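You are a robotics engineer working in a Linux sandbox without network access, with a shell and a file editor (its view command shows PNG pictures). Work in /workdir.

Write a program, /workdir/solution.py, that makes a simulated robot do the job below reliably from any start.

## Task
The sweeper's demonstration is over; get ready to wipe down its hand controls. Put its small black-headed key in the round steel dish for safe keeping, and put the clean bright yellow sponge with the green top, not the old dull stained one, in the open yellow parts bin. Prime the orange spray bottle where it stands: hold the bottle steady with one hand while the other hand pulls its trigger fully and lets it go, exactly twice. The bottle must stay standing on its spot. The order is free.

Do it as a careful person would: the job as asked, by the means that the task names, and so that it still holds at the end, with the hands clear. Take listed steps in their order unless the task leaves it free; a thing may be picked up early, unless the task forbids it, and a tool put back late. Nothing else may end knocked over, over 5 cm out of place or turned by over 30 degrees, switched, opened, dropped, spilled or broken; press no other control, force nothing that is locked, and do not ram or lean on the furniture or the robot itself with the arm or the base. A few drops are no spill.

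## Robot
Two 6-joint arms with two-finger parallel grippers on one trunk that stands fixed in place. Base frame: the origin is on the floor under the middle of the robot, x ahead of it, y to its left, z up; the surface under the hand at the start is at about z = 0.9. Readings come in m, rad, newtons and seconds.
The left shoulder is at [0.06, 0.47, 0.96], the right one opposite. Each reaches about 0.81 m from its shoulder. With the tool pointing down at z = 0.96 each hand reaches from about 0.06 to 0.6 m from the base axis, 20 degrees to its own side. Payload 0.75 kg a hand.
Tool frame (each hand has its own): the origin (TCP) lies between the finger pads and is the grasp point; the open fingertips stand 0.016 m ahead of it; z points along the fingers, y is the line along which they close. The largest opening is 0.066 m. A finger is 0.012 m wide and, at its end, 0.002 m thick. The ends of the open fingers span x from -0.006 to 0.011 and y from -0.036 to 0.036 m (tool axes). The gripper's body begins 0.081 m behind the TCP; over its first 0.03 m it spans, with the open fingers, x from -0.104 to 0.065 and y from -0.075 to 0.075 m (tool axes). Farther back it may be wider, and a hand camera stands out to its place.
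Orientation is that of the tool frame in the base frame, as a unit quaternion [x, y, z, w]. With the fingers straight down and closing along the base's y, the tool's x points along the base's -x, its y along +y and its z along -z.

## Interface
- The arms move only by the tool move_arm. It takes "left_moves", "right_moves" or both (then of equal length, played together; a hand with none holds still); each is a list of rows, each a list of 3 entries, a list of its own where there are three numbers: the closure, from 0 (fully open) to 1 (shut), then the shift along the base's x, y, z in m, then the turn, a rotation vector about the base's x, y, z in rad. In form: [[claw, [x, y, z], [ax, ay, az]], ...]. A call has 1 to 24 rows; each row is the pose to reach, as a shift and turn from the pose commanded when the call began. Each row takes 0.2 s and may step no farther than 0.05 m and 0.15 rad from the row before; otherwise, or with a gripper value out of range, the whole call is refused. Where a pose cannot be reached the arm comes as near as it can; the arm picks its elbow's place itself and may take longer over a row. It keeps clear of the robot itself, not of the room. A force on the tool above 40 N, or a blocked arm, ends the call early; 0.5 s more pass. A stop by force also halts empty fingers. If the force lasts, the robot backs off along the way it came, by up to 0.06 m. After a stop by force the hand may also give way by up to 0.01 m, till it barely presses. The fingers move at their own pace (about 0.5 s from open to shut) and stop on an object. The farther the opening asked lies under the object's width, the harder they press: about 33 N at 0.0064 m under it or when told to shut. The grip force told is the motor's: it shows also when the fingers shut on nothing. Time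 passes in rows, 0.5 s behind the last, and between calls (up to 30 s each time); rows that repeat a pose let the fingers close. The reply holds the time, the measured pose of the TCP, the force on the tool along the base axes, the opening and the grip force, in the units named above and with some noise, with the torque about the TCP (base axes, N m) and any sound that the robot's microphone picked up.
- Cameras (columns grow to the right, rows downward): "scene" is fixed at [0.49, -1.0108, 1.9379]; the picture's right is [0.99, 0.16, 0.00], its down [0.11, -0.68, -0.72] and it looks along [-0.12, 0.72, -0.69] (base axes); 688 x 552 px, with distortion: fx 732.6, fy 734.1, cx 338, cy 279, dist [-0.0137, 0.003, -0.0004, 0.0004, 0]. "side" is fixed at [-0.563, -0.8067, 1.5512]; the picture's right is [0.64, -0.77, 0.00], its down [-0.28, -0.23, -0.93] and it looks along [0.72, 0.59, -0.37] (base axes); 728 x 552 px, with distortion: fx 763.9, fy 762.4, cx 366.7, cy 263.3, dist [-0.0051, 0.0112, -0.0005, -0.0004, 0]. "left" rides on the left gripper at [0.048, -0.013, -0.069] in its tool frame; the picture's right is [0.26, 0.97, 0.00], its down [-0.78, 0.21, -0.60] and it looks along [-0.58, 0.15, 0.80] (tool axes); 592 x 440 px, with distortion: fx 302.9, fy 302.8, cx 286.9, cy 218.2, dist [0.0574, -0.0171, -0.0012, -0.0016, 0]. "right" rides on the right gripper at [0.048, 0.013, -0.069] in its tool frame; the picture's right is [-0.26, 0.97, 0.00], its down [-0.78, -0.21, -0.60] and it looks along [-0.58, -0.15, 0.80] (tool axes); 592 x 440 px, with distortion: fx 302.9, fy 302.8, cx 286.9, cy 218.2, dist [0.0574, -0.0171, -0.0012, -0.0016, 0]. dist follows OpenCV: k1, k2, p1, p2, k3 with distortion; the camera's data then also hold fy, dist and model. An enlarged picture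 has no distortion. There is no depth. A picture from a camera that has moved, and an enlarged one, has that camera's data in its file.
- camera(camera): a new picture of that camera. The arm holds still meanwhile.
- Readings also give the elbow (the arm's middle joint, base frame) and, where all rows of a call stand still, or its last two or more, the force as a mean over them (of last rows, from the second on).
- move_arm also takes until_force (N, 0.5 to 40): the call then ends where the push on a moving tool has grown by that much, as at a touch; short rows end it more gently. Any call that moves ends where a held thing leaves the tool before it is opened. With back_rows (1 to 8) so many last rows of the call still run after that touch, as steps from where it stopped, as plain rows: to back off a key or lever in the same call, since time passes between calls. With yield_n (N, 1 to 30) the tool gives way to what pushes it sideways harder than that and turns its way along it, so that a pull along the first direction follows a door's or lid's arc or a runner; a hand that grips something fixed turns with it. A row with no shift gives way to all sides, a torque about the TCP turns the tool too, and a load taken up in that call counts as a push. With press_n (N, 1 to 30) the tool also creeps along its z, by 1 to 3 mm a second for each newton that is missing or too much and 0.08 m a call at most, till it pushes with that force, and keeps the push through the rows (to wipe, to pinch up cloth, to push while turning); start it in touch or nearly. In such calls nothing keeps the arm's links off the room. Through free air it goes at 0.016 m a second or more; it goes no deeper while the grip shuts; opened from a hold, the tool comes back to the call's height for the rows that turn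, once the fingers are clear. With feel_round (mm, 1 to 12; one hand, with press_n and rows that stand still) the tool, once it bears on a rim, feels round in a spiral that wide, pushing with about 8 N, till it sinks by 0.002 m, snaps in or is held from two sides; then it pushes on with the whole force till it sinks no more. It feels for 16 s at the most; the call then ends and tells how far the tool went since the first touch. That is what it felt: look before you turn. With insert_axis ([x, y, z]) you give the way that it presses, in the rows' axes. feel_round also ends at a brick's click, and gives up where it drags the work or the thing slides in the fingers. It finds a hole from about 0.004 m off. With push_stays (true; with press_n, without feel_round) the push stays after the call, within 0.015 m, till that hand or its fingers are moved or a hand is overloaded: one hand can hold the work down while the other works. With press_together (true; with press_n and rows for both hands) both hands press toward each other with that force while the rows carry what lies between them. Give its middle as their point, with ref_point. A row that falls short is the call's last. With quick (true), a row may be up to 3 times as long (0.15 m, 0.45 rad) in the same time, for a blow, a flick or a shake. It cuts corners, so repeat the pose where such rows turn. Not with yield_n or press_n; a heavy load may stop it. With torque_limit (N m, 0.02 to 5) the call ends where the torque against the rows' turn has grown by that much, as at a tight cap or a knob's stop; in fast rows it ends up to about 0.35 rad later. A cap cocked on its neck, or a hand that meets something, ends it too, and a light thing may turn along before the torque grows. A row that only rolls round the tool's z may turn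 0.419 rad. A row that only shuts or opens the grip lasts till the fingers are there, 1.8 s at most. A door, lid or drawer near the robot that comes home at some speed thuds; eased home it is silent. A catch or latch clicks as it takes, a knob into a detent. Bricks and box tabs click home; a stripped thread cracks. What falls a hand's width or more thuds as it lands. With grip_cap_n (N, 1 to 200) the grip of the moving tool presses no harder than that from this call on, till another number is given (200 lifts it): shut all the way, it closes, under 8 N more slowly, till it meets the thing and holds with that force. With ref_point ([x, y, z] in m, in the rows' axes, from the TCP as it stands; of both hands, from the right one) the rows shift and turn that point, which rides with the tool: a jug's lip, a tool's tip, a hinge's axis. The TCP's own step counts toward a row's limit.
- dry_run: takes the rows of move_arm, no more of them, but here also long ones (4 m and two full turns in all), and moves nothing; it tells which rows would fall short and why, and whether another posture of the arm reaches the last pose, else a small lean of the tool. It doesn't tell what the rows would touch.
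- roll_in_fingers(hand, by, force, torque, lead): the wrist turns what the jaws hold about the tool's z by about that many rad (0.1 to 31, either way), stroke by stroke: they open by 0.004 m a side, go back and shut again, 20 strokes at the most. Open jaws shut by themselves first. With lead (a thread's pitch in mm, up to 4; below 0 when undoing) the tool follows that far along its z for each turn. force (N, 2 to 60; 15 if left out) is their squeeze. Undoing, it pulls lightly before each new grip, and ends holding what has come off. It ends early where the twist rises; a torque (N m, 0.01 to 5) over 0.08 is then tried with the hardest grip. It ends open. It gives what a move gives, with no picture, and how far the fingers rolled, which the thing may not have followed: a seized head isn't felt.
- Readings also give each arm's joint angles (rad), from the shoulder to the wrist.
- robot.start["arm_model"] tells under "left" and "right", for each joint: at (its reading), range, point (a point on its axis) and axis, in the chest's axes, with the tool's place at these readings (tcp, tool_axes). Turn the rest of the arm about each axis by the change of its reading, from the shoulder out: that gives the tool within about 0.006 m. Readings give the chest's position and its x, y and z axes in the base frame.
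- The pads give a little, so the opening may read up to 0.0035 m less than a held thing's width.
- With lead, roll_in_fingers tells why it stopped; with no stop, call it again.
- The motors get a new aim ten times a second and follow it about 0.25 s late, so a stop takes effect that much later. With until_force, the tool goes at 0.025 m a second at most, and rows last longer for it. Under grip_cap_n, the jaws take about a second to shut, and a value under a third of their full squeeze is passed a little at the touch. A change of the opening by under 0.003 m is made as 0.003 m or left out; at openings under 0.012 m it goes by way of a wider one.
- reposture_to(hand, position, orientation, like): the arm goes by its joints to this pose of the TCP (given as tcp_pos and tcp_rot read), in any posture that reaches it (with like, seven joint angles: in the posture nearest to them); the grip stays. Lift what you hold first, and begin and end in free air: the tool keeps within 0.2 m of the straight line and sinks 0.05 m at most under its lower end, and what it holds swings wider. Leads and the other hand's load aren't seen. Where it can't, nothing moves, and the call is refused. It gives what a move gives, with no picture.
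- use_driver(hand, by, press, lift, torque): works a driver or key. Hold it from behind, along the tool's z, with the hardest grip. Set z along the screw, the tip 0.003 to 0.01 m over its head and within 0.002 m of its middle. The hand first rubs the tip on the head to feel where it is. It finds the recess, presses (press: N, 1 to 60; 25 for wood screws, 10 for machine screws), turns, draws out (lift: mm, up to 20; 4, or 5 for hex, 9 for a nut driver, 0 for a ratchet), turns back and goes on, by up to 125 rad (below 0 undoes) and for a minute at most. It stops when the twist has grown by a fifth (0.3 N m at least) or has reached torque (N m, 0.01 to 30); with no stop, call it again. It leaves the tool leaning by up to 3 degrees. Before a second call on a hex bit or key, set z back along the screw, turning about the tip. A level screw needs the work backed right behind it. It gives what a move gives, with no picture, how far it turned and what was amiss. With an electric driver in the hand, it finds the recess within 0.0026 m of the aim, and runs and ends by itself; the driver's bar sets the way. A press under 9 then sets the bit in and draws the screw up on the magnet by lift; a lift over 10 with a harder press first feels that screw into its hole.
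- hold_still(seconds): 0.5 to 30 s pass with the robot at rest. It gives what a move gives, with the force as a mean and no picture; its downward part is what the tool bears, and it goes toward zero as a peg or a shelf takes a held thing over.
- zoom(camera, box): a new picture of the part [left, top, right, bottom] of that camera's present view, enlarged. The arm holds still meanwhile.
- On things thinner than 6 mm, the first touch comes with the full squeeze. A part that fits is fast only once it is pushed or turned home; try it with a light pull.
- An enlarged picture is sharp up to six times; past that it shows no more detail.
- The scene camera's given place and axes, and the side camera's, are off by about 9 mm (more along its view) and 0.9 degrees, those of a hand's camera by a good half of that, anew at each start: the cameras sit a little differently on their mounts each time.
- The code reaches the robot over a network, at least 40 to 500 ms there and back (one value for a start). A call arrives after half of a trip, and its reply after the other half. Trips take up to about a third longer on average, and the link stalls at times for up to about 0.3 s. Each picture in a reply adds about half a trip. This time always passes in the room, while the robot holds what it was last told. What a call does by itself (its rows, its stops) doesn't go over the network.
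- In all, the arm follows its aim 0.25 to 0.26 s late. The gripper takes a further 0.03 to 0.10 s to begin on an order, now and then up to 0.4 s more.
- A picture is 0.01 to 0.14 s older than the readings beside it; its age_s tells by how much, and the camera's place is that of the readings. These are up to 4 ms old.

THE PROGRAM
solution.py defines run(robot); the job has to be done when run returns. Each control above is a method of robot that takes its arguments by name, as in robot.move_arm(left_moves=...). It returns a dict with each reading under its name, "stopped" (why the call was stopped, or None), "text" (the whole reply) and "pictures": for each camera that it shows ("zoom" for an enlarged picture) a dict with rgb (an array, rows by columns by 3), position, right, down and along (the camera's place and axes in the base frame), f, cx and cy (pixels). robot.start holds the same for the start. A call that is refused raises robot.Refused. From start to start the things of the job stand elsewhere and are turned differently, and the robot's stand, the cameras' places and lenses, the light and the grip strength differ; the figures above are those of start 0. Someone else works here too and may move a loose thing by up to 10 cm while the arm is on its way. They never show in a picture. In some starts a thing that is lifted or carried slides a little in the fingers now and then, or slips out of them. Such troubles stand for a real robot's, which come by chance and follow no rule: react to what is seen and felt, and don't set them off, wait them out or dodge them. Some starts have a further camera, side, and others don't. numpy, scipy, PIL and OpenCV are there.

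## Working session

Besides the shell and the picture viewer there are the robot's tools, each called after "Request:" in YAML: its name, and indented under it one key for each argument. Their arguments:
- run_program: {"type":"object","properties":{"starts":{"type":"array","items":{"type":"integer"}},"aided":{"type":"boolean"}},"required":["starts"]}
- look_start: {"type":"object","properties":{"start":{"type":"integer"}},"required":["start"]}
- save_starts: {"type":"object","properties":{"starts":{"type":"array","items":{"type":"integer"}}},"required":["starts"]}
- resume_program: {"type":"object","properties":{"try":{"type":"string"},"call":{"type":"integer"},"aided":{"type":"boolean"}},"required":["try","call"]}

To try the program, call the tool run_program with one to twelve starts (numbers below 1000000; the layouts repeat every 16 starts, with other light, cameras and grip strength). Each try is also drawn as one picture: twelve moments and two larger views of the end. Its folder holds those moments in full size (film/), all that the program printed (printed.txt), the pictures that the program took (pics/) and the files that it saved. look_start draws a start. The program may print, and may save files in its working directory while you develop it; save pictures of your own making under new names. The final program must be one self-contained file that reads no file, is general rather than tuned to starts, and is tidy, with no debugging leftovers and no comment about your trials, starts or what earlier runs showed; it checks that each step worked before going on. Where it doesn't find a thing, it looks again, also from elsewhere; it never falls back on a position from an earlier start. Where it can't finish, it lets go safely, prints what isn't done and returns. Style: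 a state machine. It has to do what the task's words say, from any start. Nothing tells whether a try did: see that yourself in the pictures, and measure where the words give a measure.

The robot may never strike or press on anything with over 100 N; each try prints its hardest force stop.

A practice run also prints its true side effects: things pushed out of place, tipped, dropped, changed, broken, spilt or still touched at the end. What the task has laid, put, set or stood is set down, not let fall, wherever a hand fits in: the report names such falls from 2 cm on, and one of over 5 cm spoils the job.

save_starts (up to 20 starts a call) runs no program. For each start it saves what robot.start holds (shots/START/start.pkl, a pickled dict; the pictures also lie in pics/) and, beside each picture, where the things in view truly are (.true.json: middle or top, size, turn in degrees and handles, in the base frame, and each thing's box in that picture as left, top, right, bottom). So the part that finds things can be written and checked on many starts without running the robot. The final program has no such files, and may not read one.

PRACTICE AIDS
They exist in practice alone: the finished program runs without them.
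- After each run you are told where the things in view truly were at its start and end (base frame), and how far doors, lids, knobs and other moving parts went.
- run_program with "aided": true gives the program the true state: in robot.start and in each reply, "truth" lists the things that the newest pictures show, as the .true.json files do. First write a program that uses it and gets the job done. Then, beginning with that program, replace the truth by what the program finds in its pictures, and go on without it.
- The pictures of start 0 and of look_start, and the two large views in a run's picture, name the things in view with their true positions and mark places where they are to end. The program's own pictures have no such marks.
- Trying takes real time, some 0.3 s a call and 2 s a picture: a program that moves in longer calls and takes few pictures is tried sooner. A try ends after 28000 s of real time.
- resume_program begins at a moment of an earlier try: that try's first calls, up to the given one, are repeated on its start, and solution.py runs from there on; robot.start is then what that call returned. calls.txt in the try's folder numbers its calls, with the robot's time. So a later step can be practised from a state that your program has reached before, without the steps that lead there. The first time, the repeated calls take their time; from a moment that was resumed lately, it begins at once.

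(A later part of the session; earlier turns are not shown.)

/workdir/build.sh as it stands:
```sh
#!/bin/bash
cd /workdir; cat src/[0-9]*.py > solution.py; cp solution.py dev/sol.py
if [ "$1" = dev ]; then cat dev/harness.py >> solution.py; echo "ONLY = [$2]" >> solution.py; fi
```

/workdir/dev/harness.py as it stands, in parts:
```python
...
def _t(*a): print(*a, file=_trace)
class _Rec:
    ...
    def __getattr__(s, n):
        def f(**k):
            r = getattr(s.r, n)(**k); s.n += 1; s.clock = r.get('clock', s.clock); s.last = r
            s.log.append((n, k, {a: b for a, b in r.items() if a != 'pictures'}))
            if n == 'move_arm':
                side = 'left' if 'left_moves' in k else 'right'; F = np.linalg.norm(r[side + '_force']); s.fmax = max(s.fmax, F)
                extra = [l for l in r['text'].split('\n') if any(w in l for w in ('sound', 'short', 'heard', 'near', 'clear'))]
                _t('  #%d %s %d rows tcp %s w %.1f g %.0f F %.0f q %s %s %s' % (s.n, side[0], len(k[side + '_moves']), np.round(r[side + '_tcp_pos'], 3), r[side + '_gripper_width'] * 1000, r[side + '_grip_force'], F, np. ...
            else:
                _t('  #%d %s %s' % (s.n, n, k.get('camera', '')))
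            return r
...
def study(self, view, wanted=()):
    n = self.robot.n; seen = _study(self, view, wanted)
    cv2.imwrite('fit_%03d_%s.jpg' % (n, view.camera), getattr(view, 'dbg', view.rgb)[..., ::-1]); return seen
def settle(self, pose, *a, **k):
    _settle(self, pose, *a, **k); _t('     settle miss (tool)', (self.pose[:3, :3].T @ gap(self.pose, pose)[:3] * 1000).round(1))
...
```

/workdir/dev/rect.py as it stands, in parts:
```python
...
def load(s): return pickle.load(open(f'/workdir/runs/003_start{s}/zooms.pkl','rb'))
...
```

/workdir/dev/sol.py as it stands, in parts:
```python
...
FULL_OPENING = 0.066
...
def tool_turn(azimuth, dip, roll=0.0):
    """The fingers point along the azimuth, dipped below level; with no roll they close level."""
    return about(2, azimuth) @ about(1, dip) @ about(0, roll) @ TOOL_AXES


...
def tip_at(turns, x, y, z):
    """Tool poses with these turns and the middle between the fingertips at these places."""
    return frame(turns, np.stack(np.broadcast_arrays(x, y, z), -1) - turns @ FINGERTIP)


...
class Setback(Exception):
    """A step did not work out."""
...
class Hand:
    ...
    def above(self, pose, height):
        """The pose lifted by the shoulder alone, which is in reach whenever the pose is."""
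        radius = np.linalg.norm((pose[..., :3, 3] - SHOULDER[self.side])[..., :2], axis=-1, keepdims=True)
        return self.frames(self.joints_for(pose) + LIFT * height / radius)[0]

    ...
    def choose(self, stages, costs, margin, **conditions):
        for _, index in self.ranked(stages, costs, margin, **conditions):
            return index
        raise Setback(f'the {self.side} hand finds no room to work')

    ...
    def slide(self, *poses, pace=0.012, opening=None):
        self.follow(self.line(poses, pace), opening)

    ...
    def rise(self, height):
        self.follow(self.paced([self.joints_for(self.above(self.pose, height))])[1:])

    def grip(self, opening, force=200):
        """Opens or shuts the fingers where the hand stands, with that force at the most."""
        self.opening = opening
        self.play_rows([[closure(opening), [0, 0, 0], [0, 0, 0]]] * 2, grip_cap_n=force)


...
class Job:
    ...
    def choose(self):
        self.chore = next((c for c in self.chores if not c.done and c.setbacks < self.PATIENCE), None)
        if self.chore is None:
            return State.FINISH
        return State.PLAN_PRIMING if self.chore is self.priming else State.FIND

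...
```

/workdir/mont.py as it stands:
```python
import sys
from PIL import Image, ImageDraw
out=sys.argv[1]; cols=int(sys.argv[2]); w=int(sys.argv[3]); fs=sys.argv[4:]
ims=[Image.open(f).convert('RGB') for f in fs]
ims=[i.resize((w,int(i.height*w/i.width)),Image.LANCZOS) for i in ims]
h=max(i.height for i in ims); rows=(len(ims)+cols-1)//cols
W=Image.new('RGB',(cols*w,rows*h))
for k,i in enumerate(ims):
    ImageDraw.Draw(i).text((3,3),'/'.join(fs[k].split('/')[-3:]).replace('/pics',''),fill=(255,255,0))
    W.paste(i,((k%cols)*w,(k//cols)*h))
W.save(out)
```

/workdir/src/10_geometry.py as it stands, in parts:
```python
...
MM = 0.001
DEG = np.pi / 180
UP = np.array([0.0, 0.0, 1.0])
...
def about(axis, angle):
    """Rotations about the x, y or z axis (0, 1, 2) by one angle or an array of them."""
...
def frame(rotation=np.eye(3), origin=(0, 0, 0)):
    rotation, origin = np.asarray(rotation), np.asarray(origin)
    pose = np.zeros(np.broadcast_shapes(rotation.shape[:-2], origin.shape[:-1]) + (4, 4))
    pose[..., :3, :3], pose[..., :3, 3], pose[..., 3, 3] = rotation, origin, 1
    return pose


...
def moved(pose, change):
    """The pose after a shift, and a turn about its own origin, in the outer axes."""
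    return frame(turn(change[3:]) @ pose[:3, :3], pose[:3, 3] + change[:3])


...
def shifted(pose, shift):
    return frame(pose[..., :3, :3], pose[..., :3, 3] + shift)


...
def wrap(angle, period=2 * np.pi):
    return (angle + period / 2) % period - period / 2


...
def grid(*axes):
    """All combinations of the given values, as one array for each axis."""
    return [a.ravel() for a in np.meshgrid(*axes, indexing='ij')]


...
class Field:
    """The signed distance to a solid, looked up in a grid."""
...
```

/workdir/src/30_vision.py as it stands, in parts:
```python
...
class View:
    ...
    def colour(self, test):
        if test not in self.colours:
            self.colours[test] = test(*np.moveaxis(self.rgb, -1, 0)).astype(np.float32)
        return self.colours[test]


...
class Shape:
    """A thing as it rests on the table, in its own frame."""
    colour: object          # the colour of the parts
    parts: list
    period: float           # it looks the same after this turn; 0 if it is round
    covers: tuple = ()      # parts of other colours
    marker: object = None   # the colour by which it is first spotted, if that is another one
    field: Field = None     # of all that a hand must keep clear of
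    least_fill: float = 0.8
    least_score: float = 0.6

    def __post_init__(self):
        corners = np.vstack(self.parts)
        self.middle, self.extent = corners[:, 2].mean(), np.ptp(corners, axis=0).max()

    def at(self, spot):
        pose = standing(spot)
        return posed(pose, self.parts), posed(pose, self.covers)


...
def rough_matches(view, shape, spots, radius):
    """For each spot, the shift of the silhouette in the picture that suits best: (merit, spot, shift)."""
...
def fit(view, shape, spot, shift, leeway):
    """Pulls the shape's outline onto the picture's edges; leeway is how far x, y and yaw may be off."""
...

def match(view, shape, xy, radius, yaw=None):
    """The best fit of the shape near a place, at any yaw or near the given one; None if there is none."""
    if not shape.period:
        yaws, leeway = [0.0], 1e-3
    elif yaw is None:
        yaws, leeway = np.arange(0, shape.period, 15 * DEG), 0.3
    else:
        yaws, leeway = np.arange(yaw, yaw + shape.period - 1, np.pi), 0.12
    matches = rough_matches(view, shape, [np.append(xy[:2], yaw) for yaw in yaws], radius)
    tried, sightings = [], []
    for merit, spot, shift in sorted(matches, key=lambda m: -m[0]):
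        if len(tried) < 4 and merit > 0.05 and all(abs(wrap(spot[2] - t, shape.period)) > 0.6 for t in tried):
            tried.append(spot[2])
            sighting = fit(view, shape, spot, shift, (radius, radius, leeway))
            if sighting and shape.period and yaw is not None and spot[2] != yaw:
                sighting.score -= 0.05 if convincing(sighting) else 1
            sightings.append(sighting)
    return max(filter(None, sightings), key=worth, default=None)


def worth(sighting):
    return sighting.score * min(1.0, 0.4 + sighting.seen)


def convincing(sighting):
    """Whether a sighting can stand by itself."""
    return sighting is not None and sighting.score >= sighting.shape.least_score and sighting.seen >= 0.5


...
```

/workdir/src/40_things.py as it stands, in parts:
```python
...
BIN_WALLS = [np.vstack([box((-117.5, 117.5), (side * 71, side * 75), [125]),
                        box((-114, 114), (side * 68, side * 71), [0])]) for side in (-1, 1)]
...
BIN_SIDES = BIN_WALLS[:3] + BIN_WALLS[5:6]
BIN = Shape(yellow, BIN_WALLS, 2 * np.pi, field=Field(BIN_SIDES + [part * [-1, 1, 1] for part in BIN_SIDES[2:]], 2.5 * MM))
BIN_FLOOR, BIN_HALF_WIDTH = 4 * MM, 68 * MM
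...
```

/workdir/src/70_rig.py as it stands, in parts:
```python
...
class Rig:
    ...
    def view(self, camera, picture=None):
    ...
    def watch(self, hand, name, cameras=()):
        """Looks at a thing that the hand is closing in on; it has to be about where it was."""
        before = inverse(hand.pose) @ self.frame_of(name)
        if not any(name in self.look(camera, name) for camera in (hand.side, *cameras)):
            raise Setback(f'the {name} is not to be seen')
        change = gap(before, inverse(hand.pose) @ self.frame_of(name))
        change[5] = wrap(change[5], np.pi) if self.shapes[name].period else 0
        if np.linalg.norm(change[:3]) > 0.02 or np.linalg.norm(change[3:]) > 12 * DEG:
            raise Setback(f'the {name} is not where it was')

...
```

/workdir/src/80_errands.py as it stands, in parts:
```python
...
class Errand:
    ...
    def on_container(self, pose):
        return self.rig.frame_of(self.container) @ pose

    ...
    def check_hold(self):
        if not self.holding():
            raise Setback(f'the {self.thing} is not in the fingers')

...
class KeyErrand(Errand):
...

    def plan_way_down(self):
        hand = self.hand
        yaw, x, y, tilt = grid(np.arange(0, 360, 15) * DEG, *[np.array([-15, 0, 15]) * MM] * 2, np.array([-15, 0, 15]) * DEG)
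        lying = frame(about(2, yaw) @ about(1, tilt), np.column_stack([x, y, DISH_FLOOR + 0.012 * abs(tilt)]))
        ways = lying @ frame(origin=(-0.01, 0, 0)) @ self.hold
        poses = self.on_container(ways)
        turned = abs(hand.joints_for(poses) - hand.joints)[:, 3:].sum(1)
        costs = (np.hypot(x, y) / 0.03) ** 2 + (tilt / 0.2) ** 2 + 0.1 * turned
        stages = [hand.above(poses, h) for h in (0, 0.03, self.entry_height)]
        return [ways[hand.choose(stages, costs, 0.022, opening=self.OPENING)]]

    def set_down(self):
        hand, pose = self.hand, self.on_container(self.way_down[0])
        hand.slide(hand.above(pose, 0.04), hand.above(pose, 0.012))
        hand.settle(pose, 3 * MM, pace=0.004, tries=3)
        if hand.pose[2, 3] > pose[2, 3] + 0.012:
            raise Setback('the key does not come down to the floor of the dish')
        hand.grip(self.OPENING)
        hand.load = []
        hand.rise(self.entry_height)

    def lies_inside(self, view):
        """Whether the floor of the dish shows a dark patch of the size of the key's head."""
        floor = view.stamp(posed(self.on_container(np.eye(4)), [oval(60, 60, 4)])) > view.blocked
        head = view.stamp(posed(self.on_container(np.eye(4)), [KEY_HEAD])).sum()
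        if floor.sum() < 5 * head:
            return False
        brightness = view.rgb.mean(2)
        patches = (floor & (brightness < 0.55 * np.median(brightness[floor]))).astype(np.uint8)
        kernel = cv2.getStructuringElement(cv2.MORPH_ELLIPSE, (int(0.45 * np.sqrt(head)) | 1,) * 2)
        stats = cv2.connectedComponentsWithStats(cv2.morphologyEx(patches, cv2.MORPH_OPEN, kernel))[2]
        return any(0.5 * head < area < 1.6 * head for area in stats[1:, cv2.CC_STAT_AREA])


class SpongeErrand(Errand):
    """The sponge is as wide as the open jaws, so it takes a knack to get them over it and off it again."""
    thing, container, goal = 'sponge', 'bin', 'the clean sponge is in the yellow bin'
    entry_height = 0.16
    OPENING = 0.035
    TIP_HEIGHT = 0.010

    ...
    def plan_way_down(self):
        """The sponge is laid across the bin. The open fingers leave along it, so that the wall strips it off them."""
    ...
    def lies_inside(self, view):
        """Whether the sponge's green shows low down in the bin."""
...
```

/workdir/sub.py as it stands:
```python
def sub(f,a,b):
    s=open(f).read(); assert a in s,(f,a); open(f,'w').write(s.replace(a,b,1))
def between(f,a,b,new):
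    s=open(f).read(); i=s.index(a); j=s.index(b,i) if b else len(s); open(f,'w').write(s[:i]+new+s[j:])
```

```bash
cd /workdir && python mont.py /tmp/m.png 3 560 runs/012_start2/fit_062_right.jpg runs/012_start2/fit_071_right.jpg runs/012_start2/fit_072_scene.jpg runs/012_start2/fit_081_right.jpg runs/012_start2/fit_087_scene.jpg runs/012_start1/fit_066_right.jpg runs/012_start1/fit_074_right.jpg runs/012_start1/fit_079_right.jpg runs/012_start1/fit_076_scene.jpg
```

```text
(no output)
```

View /tmp/m.png

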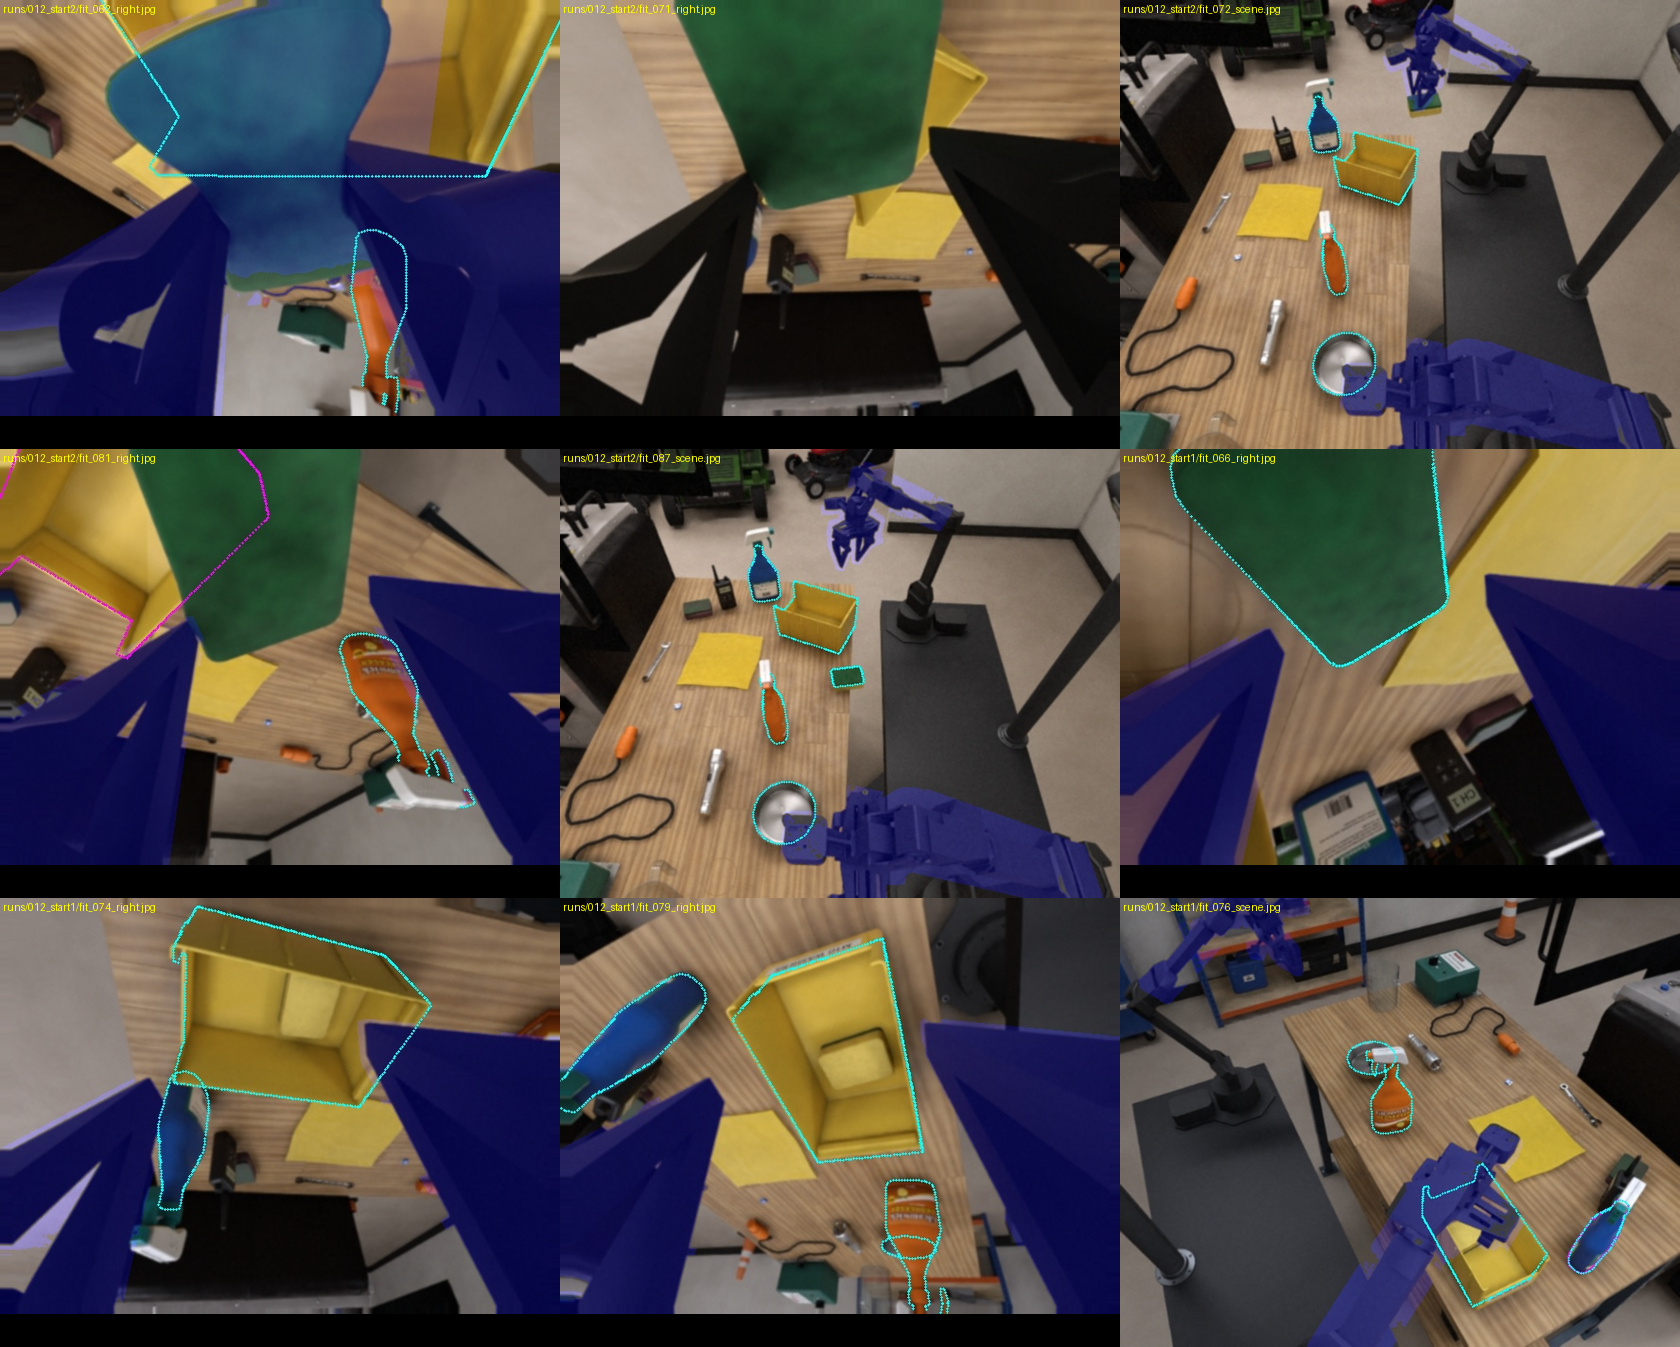

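```bash
cd /workdir && cat > solution.py <<'E'
import numpy as np, cv2
def box(pic,p,h):
    R=np.array([pic['right'],pic['down'],pic['along']]); l=R@(np.array(p)-pic['position']); u=pic['cx']+pic['f']*l[0]/l[2]; v=pic['cy']+pic['f']*l[1]/l[2]
    return [int(max(u-h,0)),int(max(v-h,0)),int(u+h),int(v+h)]
def run(robot):
    p=robot.start['right_tcp_pos']
    robot.camera(camera='right')
    for c in ('scene','side'):
        pic=robot.camera(camera=c)['pictures'][c]
        robot.zoom(camera=c,box=box(pic,p,55))
E
sed -n 64,71p runs/012_start2/calls.txt
```

```text
64 77.7 s move_arm
65 79.8 s move_arm
66 82.4 s move_arm
67 84.5 s move_arm
68 86.6 s move_arm
69 88.7 s move_arm
70 91.5 s move_arm
71 91.6 s camera
```

Request:
resume_program:
  try: "012_start2"
  call: 69

```text
start 2: the program ran to its end; ended at 90 s after 5 calls; force stops 0; side effects: sponge is still touched; picture: runs/013_start2/film.png
truly, at the start (base frame, m): sweeper key middle [0.37, 0.099, 0.903], turned -180.0 degrees; steel parts dish middle [0.434, 0.299, 0.921], turned 72.0 degrees; sponge middle [0.402, -0.116, 0.916]; parts bin middle [0.413, -0.347, 0.962], turned 70.0 degrees; degreaser spray middle [0.491, 0.054, 1.035], turned -77.0 degrees; degreaser spray trigger middle [0.483, 0.09, 1.125], turned to -0.0 degrees (shut 0.0, open 20.0); glass cleaner spray trigger middle [0.586, -0.533, 1.125], turned to -0.0 degrees (shut 0.0, open 20.0); glass cleaner spray middle [0.62, -0.52, 1.035], turned 20.0 degrees; measuring jug middle [0.64, 0.52, 0.972], turned -80.0 degrees
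truly, at the end (base frame, m): sweeper key middle [0.433, 0.302, 0.917], turned -148.0 degrees; steel parts dish middle [0.434, 0.299, 0.921], turned 72.0 degrees; sponge middle [0.397, -0.327, 1.062]; parts bin middle [0.413, -0.347, 0.962], turned 70.0 degrees; degreaser spray middle [0.491, 0.054, 1.035], turned -77.0 degrees; degreaser spray trigger middle [0.483, 0.09, 1.125], turned to -0.0 degrees (shut 0.0, open 20.0); glass cleaner spray trigger middle [0.586, -0.533, 1.125], turned to -0.0 degrees (shut 0.0, open 20.0); glass cleaner spray middle [0.62, -0.52, 1.035], turned 20.0 degrees; microfibre cloth middle [0.708, -0.192, 0.903], its own corners [[0.826, -0.078, 0.903], [0.602, -0.073, 0.904], [0.595, -0.299, 0.903], [0.819, -0.304, 0.904]], 100% lying open; two-way radio middle [0.75, -0.45, 0.992], turned -150.0 degrees; measuring jug middle [0.64, 0.52, 0.972], turned -80.0 degrees
truly, parts that move: degreaser spray trigger turns from 0 (shut) to 20 (open) degrees: -0 at the start, -0 to -0 on the way, -0 at the end; glass cleaner spray trigger turns from 0 (shut) to 20 (open) degrees: -0 at the start, -0 to -0 on the way, -0 at the end
```

```bash
cd /workdir && ls runs/013_start2/pics/*.png; python mont.py /tmp/m.png 3 600 $(ls runs/013_start2/pics/*zoom.png) $(ls runs/013_start2/pics/*right.png | tail -1)
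```

```text
runs/013_start2/pics/085_right.png
runs/013_start2/pics/086_scene.png
runs/013_start2/pics/087_zoom.png
runs/013_start2/pics/088_side.png
runs/013_start2/pics/089_zoom.png
```

View /tmp/m.png

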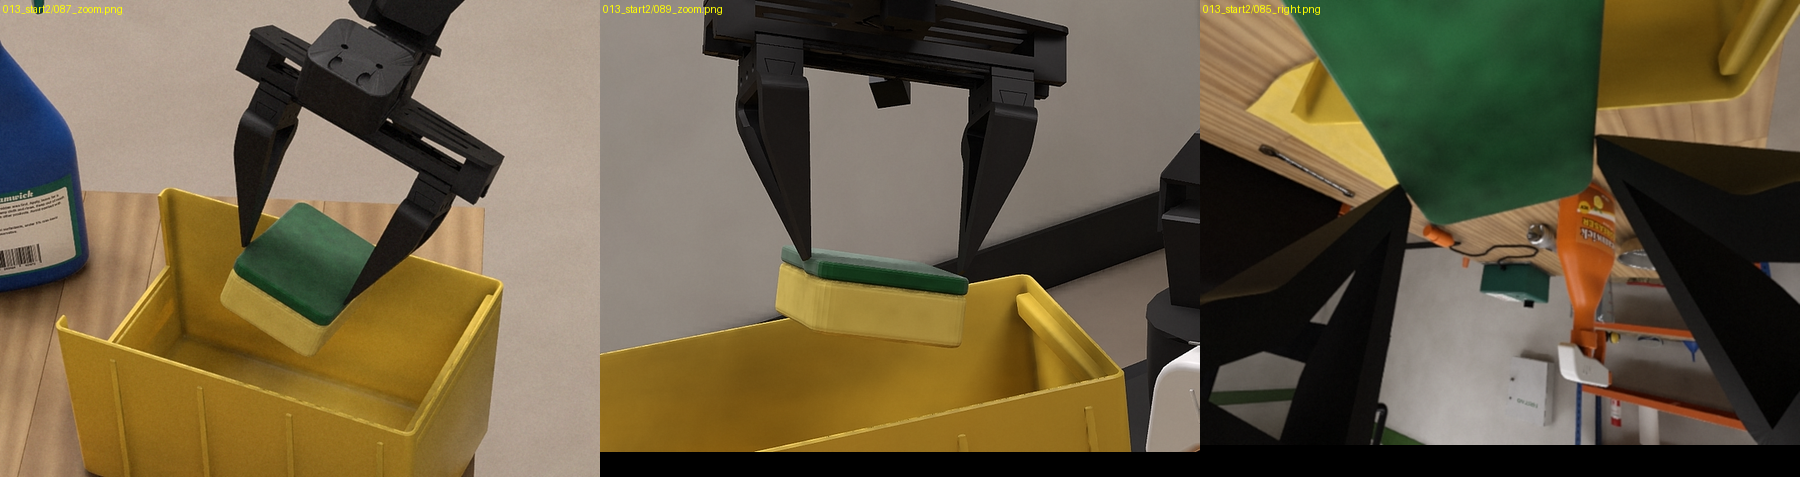

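```bash
cd /workdir && grep -n -B12 -A12 "setback" runs/012_start0/trace.txt | cut -c1-150; python - <<'E'
from PIL import Image; import numpy as np
for f,pts in (('runs/012_start1/fit_074_right.jpg',[(325,110),(330,90),(260,110),(280,180),(280,50),(375,260),(390,110)]),('runs/012_start1/fit_079_right.jpg',[(310,175),(290,110),(240,160),(310,230),(190,260),(310,143),(346,160)])):
    a=np.array(Image.open(f)).astype(float)
    for x,y in pts:
        r,g,b=a[y-1:y+2,x-1:x+2].mean((0,1)); print((x,y),int(r),int(g),int(b),'g/r %.2f b/g %.2f'%(g/r,b/g))
E
```

```text
120-  #53 r 2 rows tcp [ 0.348 -0.117  0.969] w 36.8 g 6 F 7 q [ 0.96  0.26  1.56 -0.18  1.18  1.2 ]  
121-== CARRY SpongeErrand at call 53, 68 s
122-     plan right cost 0.56 own 0.39 clear [14. 25. 43. 13. 19. 28.] q [ 0.27  0.09  1.9  -0.    1.15  0.73] 0.2s
123-  #54 r 16 rows tcp [ 0.39  -0.379  1.085] w 36.8 g 6 F 7 q [ 0.29 -0.34  1.91 -0.04  1.13  0.74]  
124-  #55 camera right
125-     (bin? 0.41 0.04 65 in sight 0.19)
126-     other bottle 0.93 0.53 248 [6.3 -1.9 2.0|-0.1 -0.1 2.1] at 0.633 -0.521 19 
127-  #56 camera scene
128-     other bottle 0.68 0.57 147 [-2.2 -0.5 -0.1|-0.0 -0.0 0.8] at 0.624 -0.520 18 
129-     bin 0.91 0.84 732 [1.9 0.7 -1.2|-0.1 0.0 -179.6] at 0.405 -0.356 64 
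130-     bottle 0.87 1.00 307 [1.6 0.5 0.1|-0.0 0.0 -1.0] at 0.579 0.006 117 
131-     dish 0.77 1.00 134 [3.6 0.1 1.1|0.2 -0.0 -3.4] at 0.373 0.251 -0 
132:!! setback
133-== RECOVER SpongeErrand at call 56, 73 s
134-== CARRY SpongeErrand at call 56, 73 s
135-     plan right cost 0.56 own 0.39 clear [14. 27. 42. 13. 19. 28.] q [ 0.27  0.1   1.89 -0.    1.16  0.72] 0.2s
136-  #57 r 1 rows tcp [ 0.392 -0.382  1.086] w 36.8 g 6 F 15 q [ 0.28 -0.33  1.89 -0.04  1.14  0.73]  
137-  #58 camera right
138-     bin 0.83 0.08 225 [-0.4 0.5 -0.5|-0.0 -0.0 -0.4] at 0.404 -0.356 64 
139-     other bottle 0.93 0.51 240 [3.6 -1.5 -0.1|-0.0 0.0 1.9] at 0.629 -0.521 19 
140-== SET_DOWN SpongeErrand at call 58, 75 s
141-  #59 r 8 rows tcp [ 0.414 -0.379  0.982] w 36.8 g 7 F 15 q [ 0.28 -0.03  1.88 -0.05  1.15  0.72]  
142-  #60 r 1 rows tcp [ 0.414 -0.377  0.981] w 36.8 g 7 F 14 q [ 0.28 -0.03  1.88 -0.05  1.15  0.72]  
143-     settle miss (tool) [0.6 0.9 1.1]
144-  #61 r 7 rows tcp [ 0.414 -0.374  0.932] w 36.8 g 8 F 10 q [ 0.28  0.1   1.88 -0.04  1.14  0.72]  
(325, 110) 195 173 90 g/r 0.89 b/g 0.52
(330, 90) 183 162 84 g/r 0.88 b/g 0.52
(260, 110) 186 156 60 g/r 0.84 b/g 0.38
(280, 180) 141 111 29 g/r 0.79 b/g 0.27
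(280, 50) 101 79 30 g/r 0.78 b/g 0.38
(375, 260) 177 152 68 g/r 0.86 b/g 0.45
(390, 110) 140 111 33 g/r 0.79 b/g 0.30
(310, 175) 200 175 88 g/r 0.87 b/g 0.51
(290, 110) 198 166 64 g/r 0.84 b/g 0.39
(240, 160) 150 115 30 g/r 0.77 b/g 0.27
(310, 230) 156 126 38 g/r 0.81 b/g 0.30
(190, 260) 201 172 78 g/r 0.86 b/g 0.45
(310, 143) 128 107 42 g/r 0.84 b/g 0.39
(346, 160) 72 50 6 g/r 0.70 b/g 0.13
```

```bash
cd /workdir && python - <<'E'
from sub import *
f='src/30_vision.py'
sub(f,'''    least_fill: float = 0.8
''','''    lopsided: bool = False  # its ends differ in a way that matters to its outline alone
    least_fill: float = 0.8
''')
between(f,'def match(view','def worth(','''def match(view, shape, xy, radius, yaw=None):
    """The best fit of the shape near a place, at any yaw or near the given one; None if there is none."""
    period = shape.period * (2 if shape.lopsided else 1)
    if not period:
        yaws, leeway = [0.0], 1e-3
    elif yaw is None:
        yaws, leeway = np.arange(0, period, 15 * DEG), 0.3
    else:
        yaws, leeway = np.arange(yaw, yaw + period - 1, np.pi), 0.12
    matches = rough_matches(view, shape, [np.append(xy[:2], yaw) for yaw in yaws], radius)
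    tried, sightings = [], []
    for merit, spot, shift in sorted(matches, key=lambda m: -m[0]):
        if len(tried) < 4 and merit > 0.05 and all(abs(wrap(spot[2] - t, period)) > 0.6 for t in tried):
            tried.append(spot[2])
            sighting = fit(view, shape, spot, shift, (radius, radius, leeway))
            if sighting and yaw is not None and shape.period > np.pi and spot[2] != yaw:
                sighting.score -= 0.05 if convincing(sighting) else 1
            sightings.append(sighting)
    return max(filter(None, sightings), key=worth, default=None)


''')
sub('src/40_things.py','BIN = Shape(yellow, BIN_WALLS, 2 * np.pi, field=Field(','BIN = Shape(yellow, BIN_WALLS, np.pi, lopsided=True,\n            field=Field(')
sub('src/70_rig.py','''        change[5] = wrap(change[5], np.pi) if self.shapes[name].period else 0
''','')
f='src/80_errands.py'
between(f,'''    def plan_way_down(self):
        """The sponge is laid''','''    def lies_inside(self, view):
        """Whether the sponge's''','''    def plan_way_down(self):
        """The sponge is laid across the bin, since the hand fits in only lengthwise."""
        hand = self.hand
        held_pitch = np.arcsin(self.hold[2, 0])
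        side, skew, x, y, pitch, drop = grid((-1, 1), np.array([-8, 0, 8]) * DEG, np.arange(-24, 25, 12) * MM,
                                             np.arange(-12, 13, 6) * MM, np.arange(-24, 25, 8) * DEG, np.array([0, 6, 12]) * MM)
        lying = frame(about(2, side * np.pi / 2 + skew), np.column_stack([x, y, BIN_FLOOR + drop]))
        ways = lying @ tip_at(tool_turn(0, np.pi / 2 + pitch), 0, 0, self.TIP_HEIGHT)
        poses = self.on_container(ways)
        costs = ((pitch - held_pitch) / 0.4) ** 2 + drop / 0.008 + (skew / 0.25) ** 2 + (y / 0.02) ** 2
        load, hand.load = hand.load, []
        try:
            return [ways[hand.choose([hand.above(poses, h) for h in (0, 0.05, 0.1)], costs, 0.02)]]
        finally:
            hand.load = load

    def set_down(self):
        hand = self.hand
        down = self.on_container(self.way_down[0])
        hand.slide(*[hand.above(down, h) for h in (0.12, 0.08, 0.05)], pace=0.015)
        hand.settle(hand.above(down, 0.05), 3 * MM, tries=2)
        self.check_hold()
        hand.slide(hand.above(down, 0.02), down, pace=0.008)
        self.let_go(down)
        hand.rise(self.entry_height - 0.04)

    def let_go(self, pose):
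        """Open jaws may stay wedged on the sponge; they then press it down with a twist and try again."""
        hand = self.hand
        hand.settle(pose, 3 * MM, pace=0.004, tries=2)
        hand.grip(FULL_OPENING)
        hand.load = []
        for twist in (8, -8, 14, -14, 0):
            if not self.follows(hand.above(pose, 0.016)) and not self.follows(hand.above(pose, 0.036), 0.012):
                return
            hand.slide(shifted(moved(pose, twist * DEG * np.eye(6)[5]), -4 * MM * UP), pace=0.004)
        raise Setback('the sponge clings to the fingers')

    def follows(self, pose, aside=0.0):
        """Moves the hand to the pose, and perhaps aside from there; tells whether the sponge came along with that."""
        hand = self.hand
        if aside:
            hand.slide(pose, pace=0.006)
        before = self.rig.view(hand.side).colour(green) > 0.5
        hand.slide(pose @ frame(origin=(0, aside, 0)), pace=0.006)
        after = self.rig.view(hand.side).colour(green) > 0.5
        print('iou %.2f %.2f' % ((before & after).sum() / (before | after).sum(), after.mean()))
        return (before & after).sum() > 0.9 * (before | after).sum()

''')
f='dev/harness.py'
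sub(f,"""                _t('  #%d %s %s' % (s.n, n, k.get('camera', '')))""","""                _t('  #%d %s %s' % (s.n, n, k.get('camera', '')), *[(t['centre'], t.get('yaw'), t.get('tilt')) for t in r.get('truth', []) if t['name'] == 'sponge'])""")
sub(f,"getattr(view, 'dbg', view.rgb)[..., ::-1])","getattr(view, 'dbg', view.rgb.clip(0, 255).astype(np.uint8))[..., ::-1])")
E
./build.sh dev 1; grep -n "truth" runs/009_start8/*.py runs/008_start8/*.py 2>/dev/null | head -3; python -c "
import json;print(json.load(open('/workdir/shots/0/pics/000_scene.true.json')))" | cut -c1-900
```

```text
runs/009_start8/solution.py:1139:        r=robot.camera(camera='right'); t=[t for t in r['truth'] if t['name']=='sponge']
runs/008_start8/solution.py:1141:        r=robot.camera(camera='right'); t=[t for t in r['truth'] if t['name']=='sponge']
{'time_s': 0.0, 'things': [{'name': 'sweeper key', 'centre': [0.37, 0.099, 0.903], 'size': [0.026, 0.006, 0.05], 'yaw': -180.0, 'tilt': 90, 'foot_top_z': [0.9, 0.906], 'box': [364, 259, 378, 277]}, {'name': 'steel parts dish', 'centre': [0.366, 0.245, 0.921], 'size': [0.15, 0.146, 0.042], 'yaw': 78.0, 'tilt': 0, 'foot_top_z': [0.9, 0.942], 'box': [345, 189, 413, 239]}, {'name': 'sponge', 'centre': [0.35, -0.114, 0.916], 'corners': [[0.388, -0.153, 0.929], [0.4, -0.094, 0.903], [0.312, -0.075, 0.903], [0.3, -0.134, 0.903]], 'top_z': 0.932, 'box': [315, 315, 373, 361]}, {'name': 'parts bin', 'centre': [0.404, -0.361, 0.962], 'size': [0.15, 0.235, 0.125], 'yaw': 154.0, 'tilt': 0, 'foot_top_z': [0.9, 1.025], 'handles': [[0.454, -0.258, 0.965]], 'box': [267, 347, 433, 537]}, {'name': 'degreaser spray', 'centre': [0.574, 0.002, 1.035], 'size': [0.111, 0.058, 0.27], 'yaw': -62.0, 'tilt': 0, 'fo
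```

Request:
run_program:
  starts: [2,4,5,6,7,9]
  aided: true

```text
start 2: the program ran to its end; ended at 50 s after 41 calls; force stops 0; side effects: none; picture: runs/014_start2/film.png
truly, at the start (base frame, m): sweeper key middle [0.37, 0.099, 0.903], turned -180.0 degrees; steel parts dish middle [0.434, 0.299, 0.921], turned 72.0 degrees; sponge middle [0.402, -0.116, 0.916]; parts bin middle [0.413, -0.347, 0.962], turned 70.0 degrees; degreaser spray middle [0.491, 0.054, 1.035], turned -77.0 degrees; degreaser spray trigger middle [0.483, 0.09, 1.125], turned to -0.0 degrees (shut 0.0, open 20.0); glass cleaner spray trigger middle [0.586, -0.533, 1.125], turned to -0.0 degrees (shut 0.0, open 20.0); glass cleaner spray middle [0.62, -0.52, 1.035], turned 20.0 degrees; measuring jug middle [0.64, 0.52, 0.972], turned -80.0 degrees
truly, at the end (base frame, m): sweeper key middle [0.37, 0.099, 0.903], turned -180.0 degrees; steel parts dish middle [0.434, 0.299, 0.921], turned 72.0 degrees; sponge middle [0.407, -0.33, 0.92]; parts bin middle [0.413, -0.347, 0.962], turned 70.0 degrees; degreaser spray middle [0.491, 0.054, 1.035], turned -77.0 degrees; degreaser spray trigger middle [0.483, 0.09, 1.125], turned to -0.0 degrees (shut 0.0, open 20.0); glass cleaner spray trigger middle [0.586, -0.533, 1.125], turned to -0.0 degrees (shut 0.0, open 20.0); measuring jug middle [0.64, 0.52, 0.972], turned -80.0 degrees; glass cleaner spray middle [0.62, -0.52, 1.035], turned 20.0 degrees
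truly, parts that move: degreaser spray trigger turns from 0 (shut) to 20 (open) degrees: -0 at the start, -0 to -0 on the way, -0 at the end; glass cleaner spray trigger turns from 0 (shut) to 20 (open) degrees: -0 at the start, -0 to -0 on the way, -0 at the end
iou 0.74 0.20
iou 0.64 0.14
Done: the clean sponge is in the yellow bin.
max force 24 heard []

start 4: the program ran to its end; ended at 90 s after 74 calls; force stops 0; side effects: none; picture: runs/014_start4/film.png
truly, at the start (base frame, m): sweeper key middle [0.47, 0.099, 0.903], turned -180.0 degrees; steel parts dish middle [0.518, 0.282, 0.921], turned -136.0 degrees; sponge middle [0.593, -0.181, 0.916]; parts bin middle [0.489, -0.411, 0.962], turned -40.0 degrees; degreaser spray middle [0.546, -0.064, 1.035], turned -176.0 degrees; degreaser spray trigger middle [0.583, -0.062, 1.125], turned to -0.0 degrees (shut 0.0, open 20.0); glass cleaner spray trigger middle [0.686, -0.533, 1.125], turned to -0.0 degrees (shut 0.0, open 20.0)
truly, at the end (base frame, m): sweeper key middle [0.47, 0.099, 0.903], turned -180.0 degrees; steel parts dish middle [0.518, 0.282, 0.921], turned -136.0 degrees; sponge middle [0.494, -0.416, 0.92]; parts bin middle [0.489, -0.411, 0.962], turned -40.0 degrees; degreaser spray middle [0.546, -0.064, 1.035], turned -176.0 degrees; degreaser spray trigger middle [0.583, -0.062, 1.125], turned to -0.0 degrees (shut 0.0, open 20.0); glass cleaner spray trigger middle [0.686, -0.533, 1.125], turned to -0.0 degrees (shut 0.0, open 20.0)
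truly, parts that move: degreaser spray trigger turns from 0 (shut) to 20 (open) degrees: -0 at the start, -0 to -0 on the way, -0 at the end; glass cleaner spray trigger turns from 0 (shut) to 20 (open) degrees: -0 at the start, -0 to -0 on the way, -0 at the end
PICK: the right hand was stopped in row 2 (right hand): the held thing left the tool; the commanded pose is now the measured one
iou 0.82 0.19
iou 0.98 0.17
iou 0.69 0.19
iou 0.92 0.17
iou 0.56 0.19
iou 0.85 0.16
Done: the clean sponge is in the yellow bin.
max force 34 heard []

start 5: the program ran to its end; ended at 72 s after 50 calls; force stops 0; side effects: sponge was dropped, not set down; sponge was let fall 10 cm into its place; picture: runs/014_start5/film.png
truly, at the start (base frame, m): sweeper key middle [0.47, 0.149, 0.903], turned -180.0 degrees; steel parts dish middle [0.556, 0.337, 0.921], turned 154.0 degrees; sponge middle [0.474, -0.203, 0.916]; parts bin middle [0.556, -0.416, 0.962], turned -173.0 degrees; degreaser spray middle [0.547, 0.051, 1.035], turned 120.0 degrees; degreaser spray trigger middle [0.565, 0.019, 1.125], turned to -0.0 degrees (shut 0.0, open 20.0); glass cleaner spray trigger middle [0.686, -0.483, 1.125], turned to -0.0 degrees (shut 0.0, open 20.0)
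truly, at the end (base frame, m): sweeper key middle [0.47, 0.149, 0.903], turned -180.0 degrees; steel parts dish middle [0.556, 0.337, 0.921], turned 154.0 degrees; sponge middle [0.563, -0.365, 0.92]; parts bin middle [0.556, -0.416, 0.962], turned -173.0 degrees; degreaser spray middle [0.547, 0.051, 1.035], turned 120.0 degrees; degreaser spray trigger middle [0.565, 0.019, 1.125], turned to -0.0 degrees (shut 0.0, open 20.0); glass cleaner spray trigger middle [0.686, -0.483, 1.125], turned to -0.0 degrees (shut 0.0, open 20.0)
truly, parts that move: degreaser spray trigger turns from 0 (shut) to 20 (open) degrees: -0 at the start, -0 to -0 on the way, -0 at the end; glass cleaner spray trigger turns from 0 (shut) to 20 (open) degrees: -0 at the start, -0 to -0 on the way, -0 at the end
iou 0.58 0.28
iou 0.95 0.22
iou 0.64 0.32
iou 0.86 0.24
Done: the clean sponge is in the yellow bin.
max force 26 heard [(45, 'thud')]

start 6: the program ran to its end; ended at 71 s after 43 calls; force stops 0; side effects: none; picture: runs/014_start6/film.png
truly, at the start (base frame, m): sweeper key middle [0.47, 0.149, 0.903], turned -180.0 degrees; steel parts dish middle [0.571, 0.182, 0.921], turned 5.0 degrees; sponge middle [0.439, -0.14, 0.916]; parts bin middle [0.51, -0.362, 0.962], turned 95.0 degrees; degreaser spray middle [0.474, 0.035, 1.035], turned -4.0 degrees; degreaser spray trigger middle [0.437, 0.037, 1.125], turned to -0.0 degrees (shut 0.0, open 20.0); glass cleaner spray trigger middle [0.686, -0.483, 1.125], turned to -0.0 degrees (shut 0.0, open 20.0)
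truly, at the end (base frame, m): sweeper key middle [0.47, 0.149, 0.903], turned -180.0 degrees; steel parts dish middle [0.571, 0.182, 0.921], turned 5.0 degrees; sponge middle [0.517, -0.351, 0.92]; parts bin middle [0.51, -0.362, 0.962], turned 95.0 degrees; degreaser spray middle [0.474, 0.035, 1.035], turned -4.0 degrees; degreaser spray trigger middle [0.437, 0.037, 1.125], turned to -0.0 degrees (shut 0.0, open 20.0); glass cleaner spray trigger middle [0.686, -0.483, 1.125], turned to -0.0 degrees (shut 0.0, open 20.0)
truly, parts that move: degreaser spray trigger turns from 0 (shut) to 20 (open) degrees: -0 at the start, -0 to -0 on the way, -0 at the end; glass cleaner spray trigger turns from 0 (shut) to 20 (open) degrees: -0 at the start, -0 to -0 on the way, -0 at the end
iou 0.78 0.22
iou 0.67 0.16
Done: the clean sponge is in the yellow bin.
max force 24 heard []

start 7: the program ran to its end; ended at 51 s after 42 calls; force stops 0; side effects: sponge was dropped, not set down; sponge was let fall 9 cm into its place; picture: runs/014_start7/film.png
truly, at the start (base frame, m): sweeper key middle [0.42, 0.199, 0.903], turned -180.0 degrees; steel parts dish middle [0.521, 0.302, 0.921], turned 3.0 degrees; sponge middle [0.491, -0.098, 0.916]; parts bin middle [0.512, -0.345, 0.962], turned 1.0 degrees; degreaser spray middle [0.544, 0.083, 1.035], turned 13.0 degrees; degreaser spray trigger middle [0.508, 0.075, 1.125], turned to -0.0 degrees (shut 0.0, open 20.0); glass cleaner spray trigger middle [0.636, -0.433, 1.125], turned to -0.0 degrees (shut 0.0, open 20.0); glass cleaner spray middle [0.67, -0.42, 1.035], turned 20.0 degrees
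truly, at the end (base frame, m): sweeper key middle [0.42, 0.199, 0.903], turned -180.0 degrees; steel parts dish middle [0.521, 0.302, 0.921], turned 3.0 degrees; sponge middle [0.514, -0.314, 0.92]; parts bin middle [0.512, -0.345, 0.962], turned 1.0 degrees; degreaser spray middle [0.544, 0.083, 1.035], turned 13.0 degrees; degreaser spray trigger middle [0.508, 0.075, 1.125], turned to -0.0 degrees (shut 0.0, open 20.0); glass cleaner spray trigger middle [0.636, -0.433, 1.125], turned to -0.0 degrees (shut 0.0, open 20.0); glass cleaner spray middle [0.67, -0.42, 1.035], turned 20.0 degrees
truly, parts that move: degreaser spray trigger turns from 0 (shut) to 20 (open) degrees: -0 at the start, -0 to -0 on the way, -0 at the end; glass cleaner spray trigger turns from 0 (shut) to 20 (open) degrees: -0 at the start, -0 to -0 on the way, -0 at the end
iou 0.71 0.21
iou 0.86 0.19
Done: the clean sponge is in the yellow bin.
max force 27 heard []

start 9: the program ran to its end; ended at 59 s after 42 calls; force stops 0; side effects: none; picture: runs/014_start9/film.png
truly, at the start (base frame, m): sweeper key middle [0.37, 0.199, 0.903], turned -180.0 degrees; steel parts dish middle [0.413, 0.364, 0.921], turned -42.0 degrees; sponge middle [0.499, -0.07, 0.916]; parts bin middle [0.406, -0.284, 0.962], turned 70.0 degrees; degreaser spray middle [0.365, 0.039, 1.035], turned 153.0 degrees; degreaser spray trigger middle [0.398, 0.022, 1.125], turned to -0.0 degrees (shut 0.0, open 20.0); glass cleaner spray trigger middle [0.586, -0.433, 1.125], turned to -0.0 degrees (shut 0.0, open 20.0); glass cleaner spray middle [0.62, -0.42, 1.035], turned 20.0 degrees
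truly, at the end (base frame, m): sweeper key middle [0.37, 0.199, 0.903], turned -180.0 degrees; steel parts dish middle [0.413, 0.364, 0.921], turned -42.0 degrees; sponge middle [0.401, -0.273, 0.92]; parts bin middle [0.406, -0.284, 0.962], turned 70.0 degrees; degreaser spray middle [0.365, 0.039, 1.035], turned 153.0 degrees; degreaser spray trigger middle [0.398, 0.022, 1.125], turned to -0.0 degrees (shut 0.0, open 20.0); glass cleaner spray trigger middle [0.586, -0.433, 1.125], turned to -0.0 degrees (shut 0.0, open 20.0); glass cleaner spray middle [0.62, -0.42, 1.035], turned 20.0 degrees
truly, parts that move: degreaser spray trigger turns from 0 (shut) to 20 (open) degrees: -0 at the start, -0 to -0 on the way, -0 at the end; glass cleaner spray trigger turns from 0 (shut) to 20 (open) degrees: -0 at the start, -0 to -0 on the way, -0 at the end
iou 0.57 0.22
iou 0.70 0.17
Done: the clean sponge is in the yellow bin.
max force 26 heard []
```

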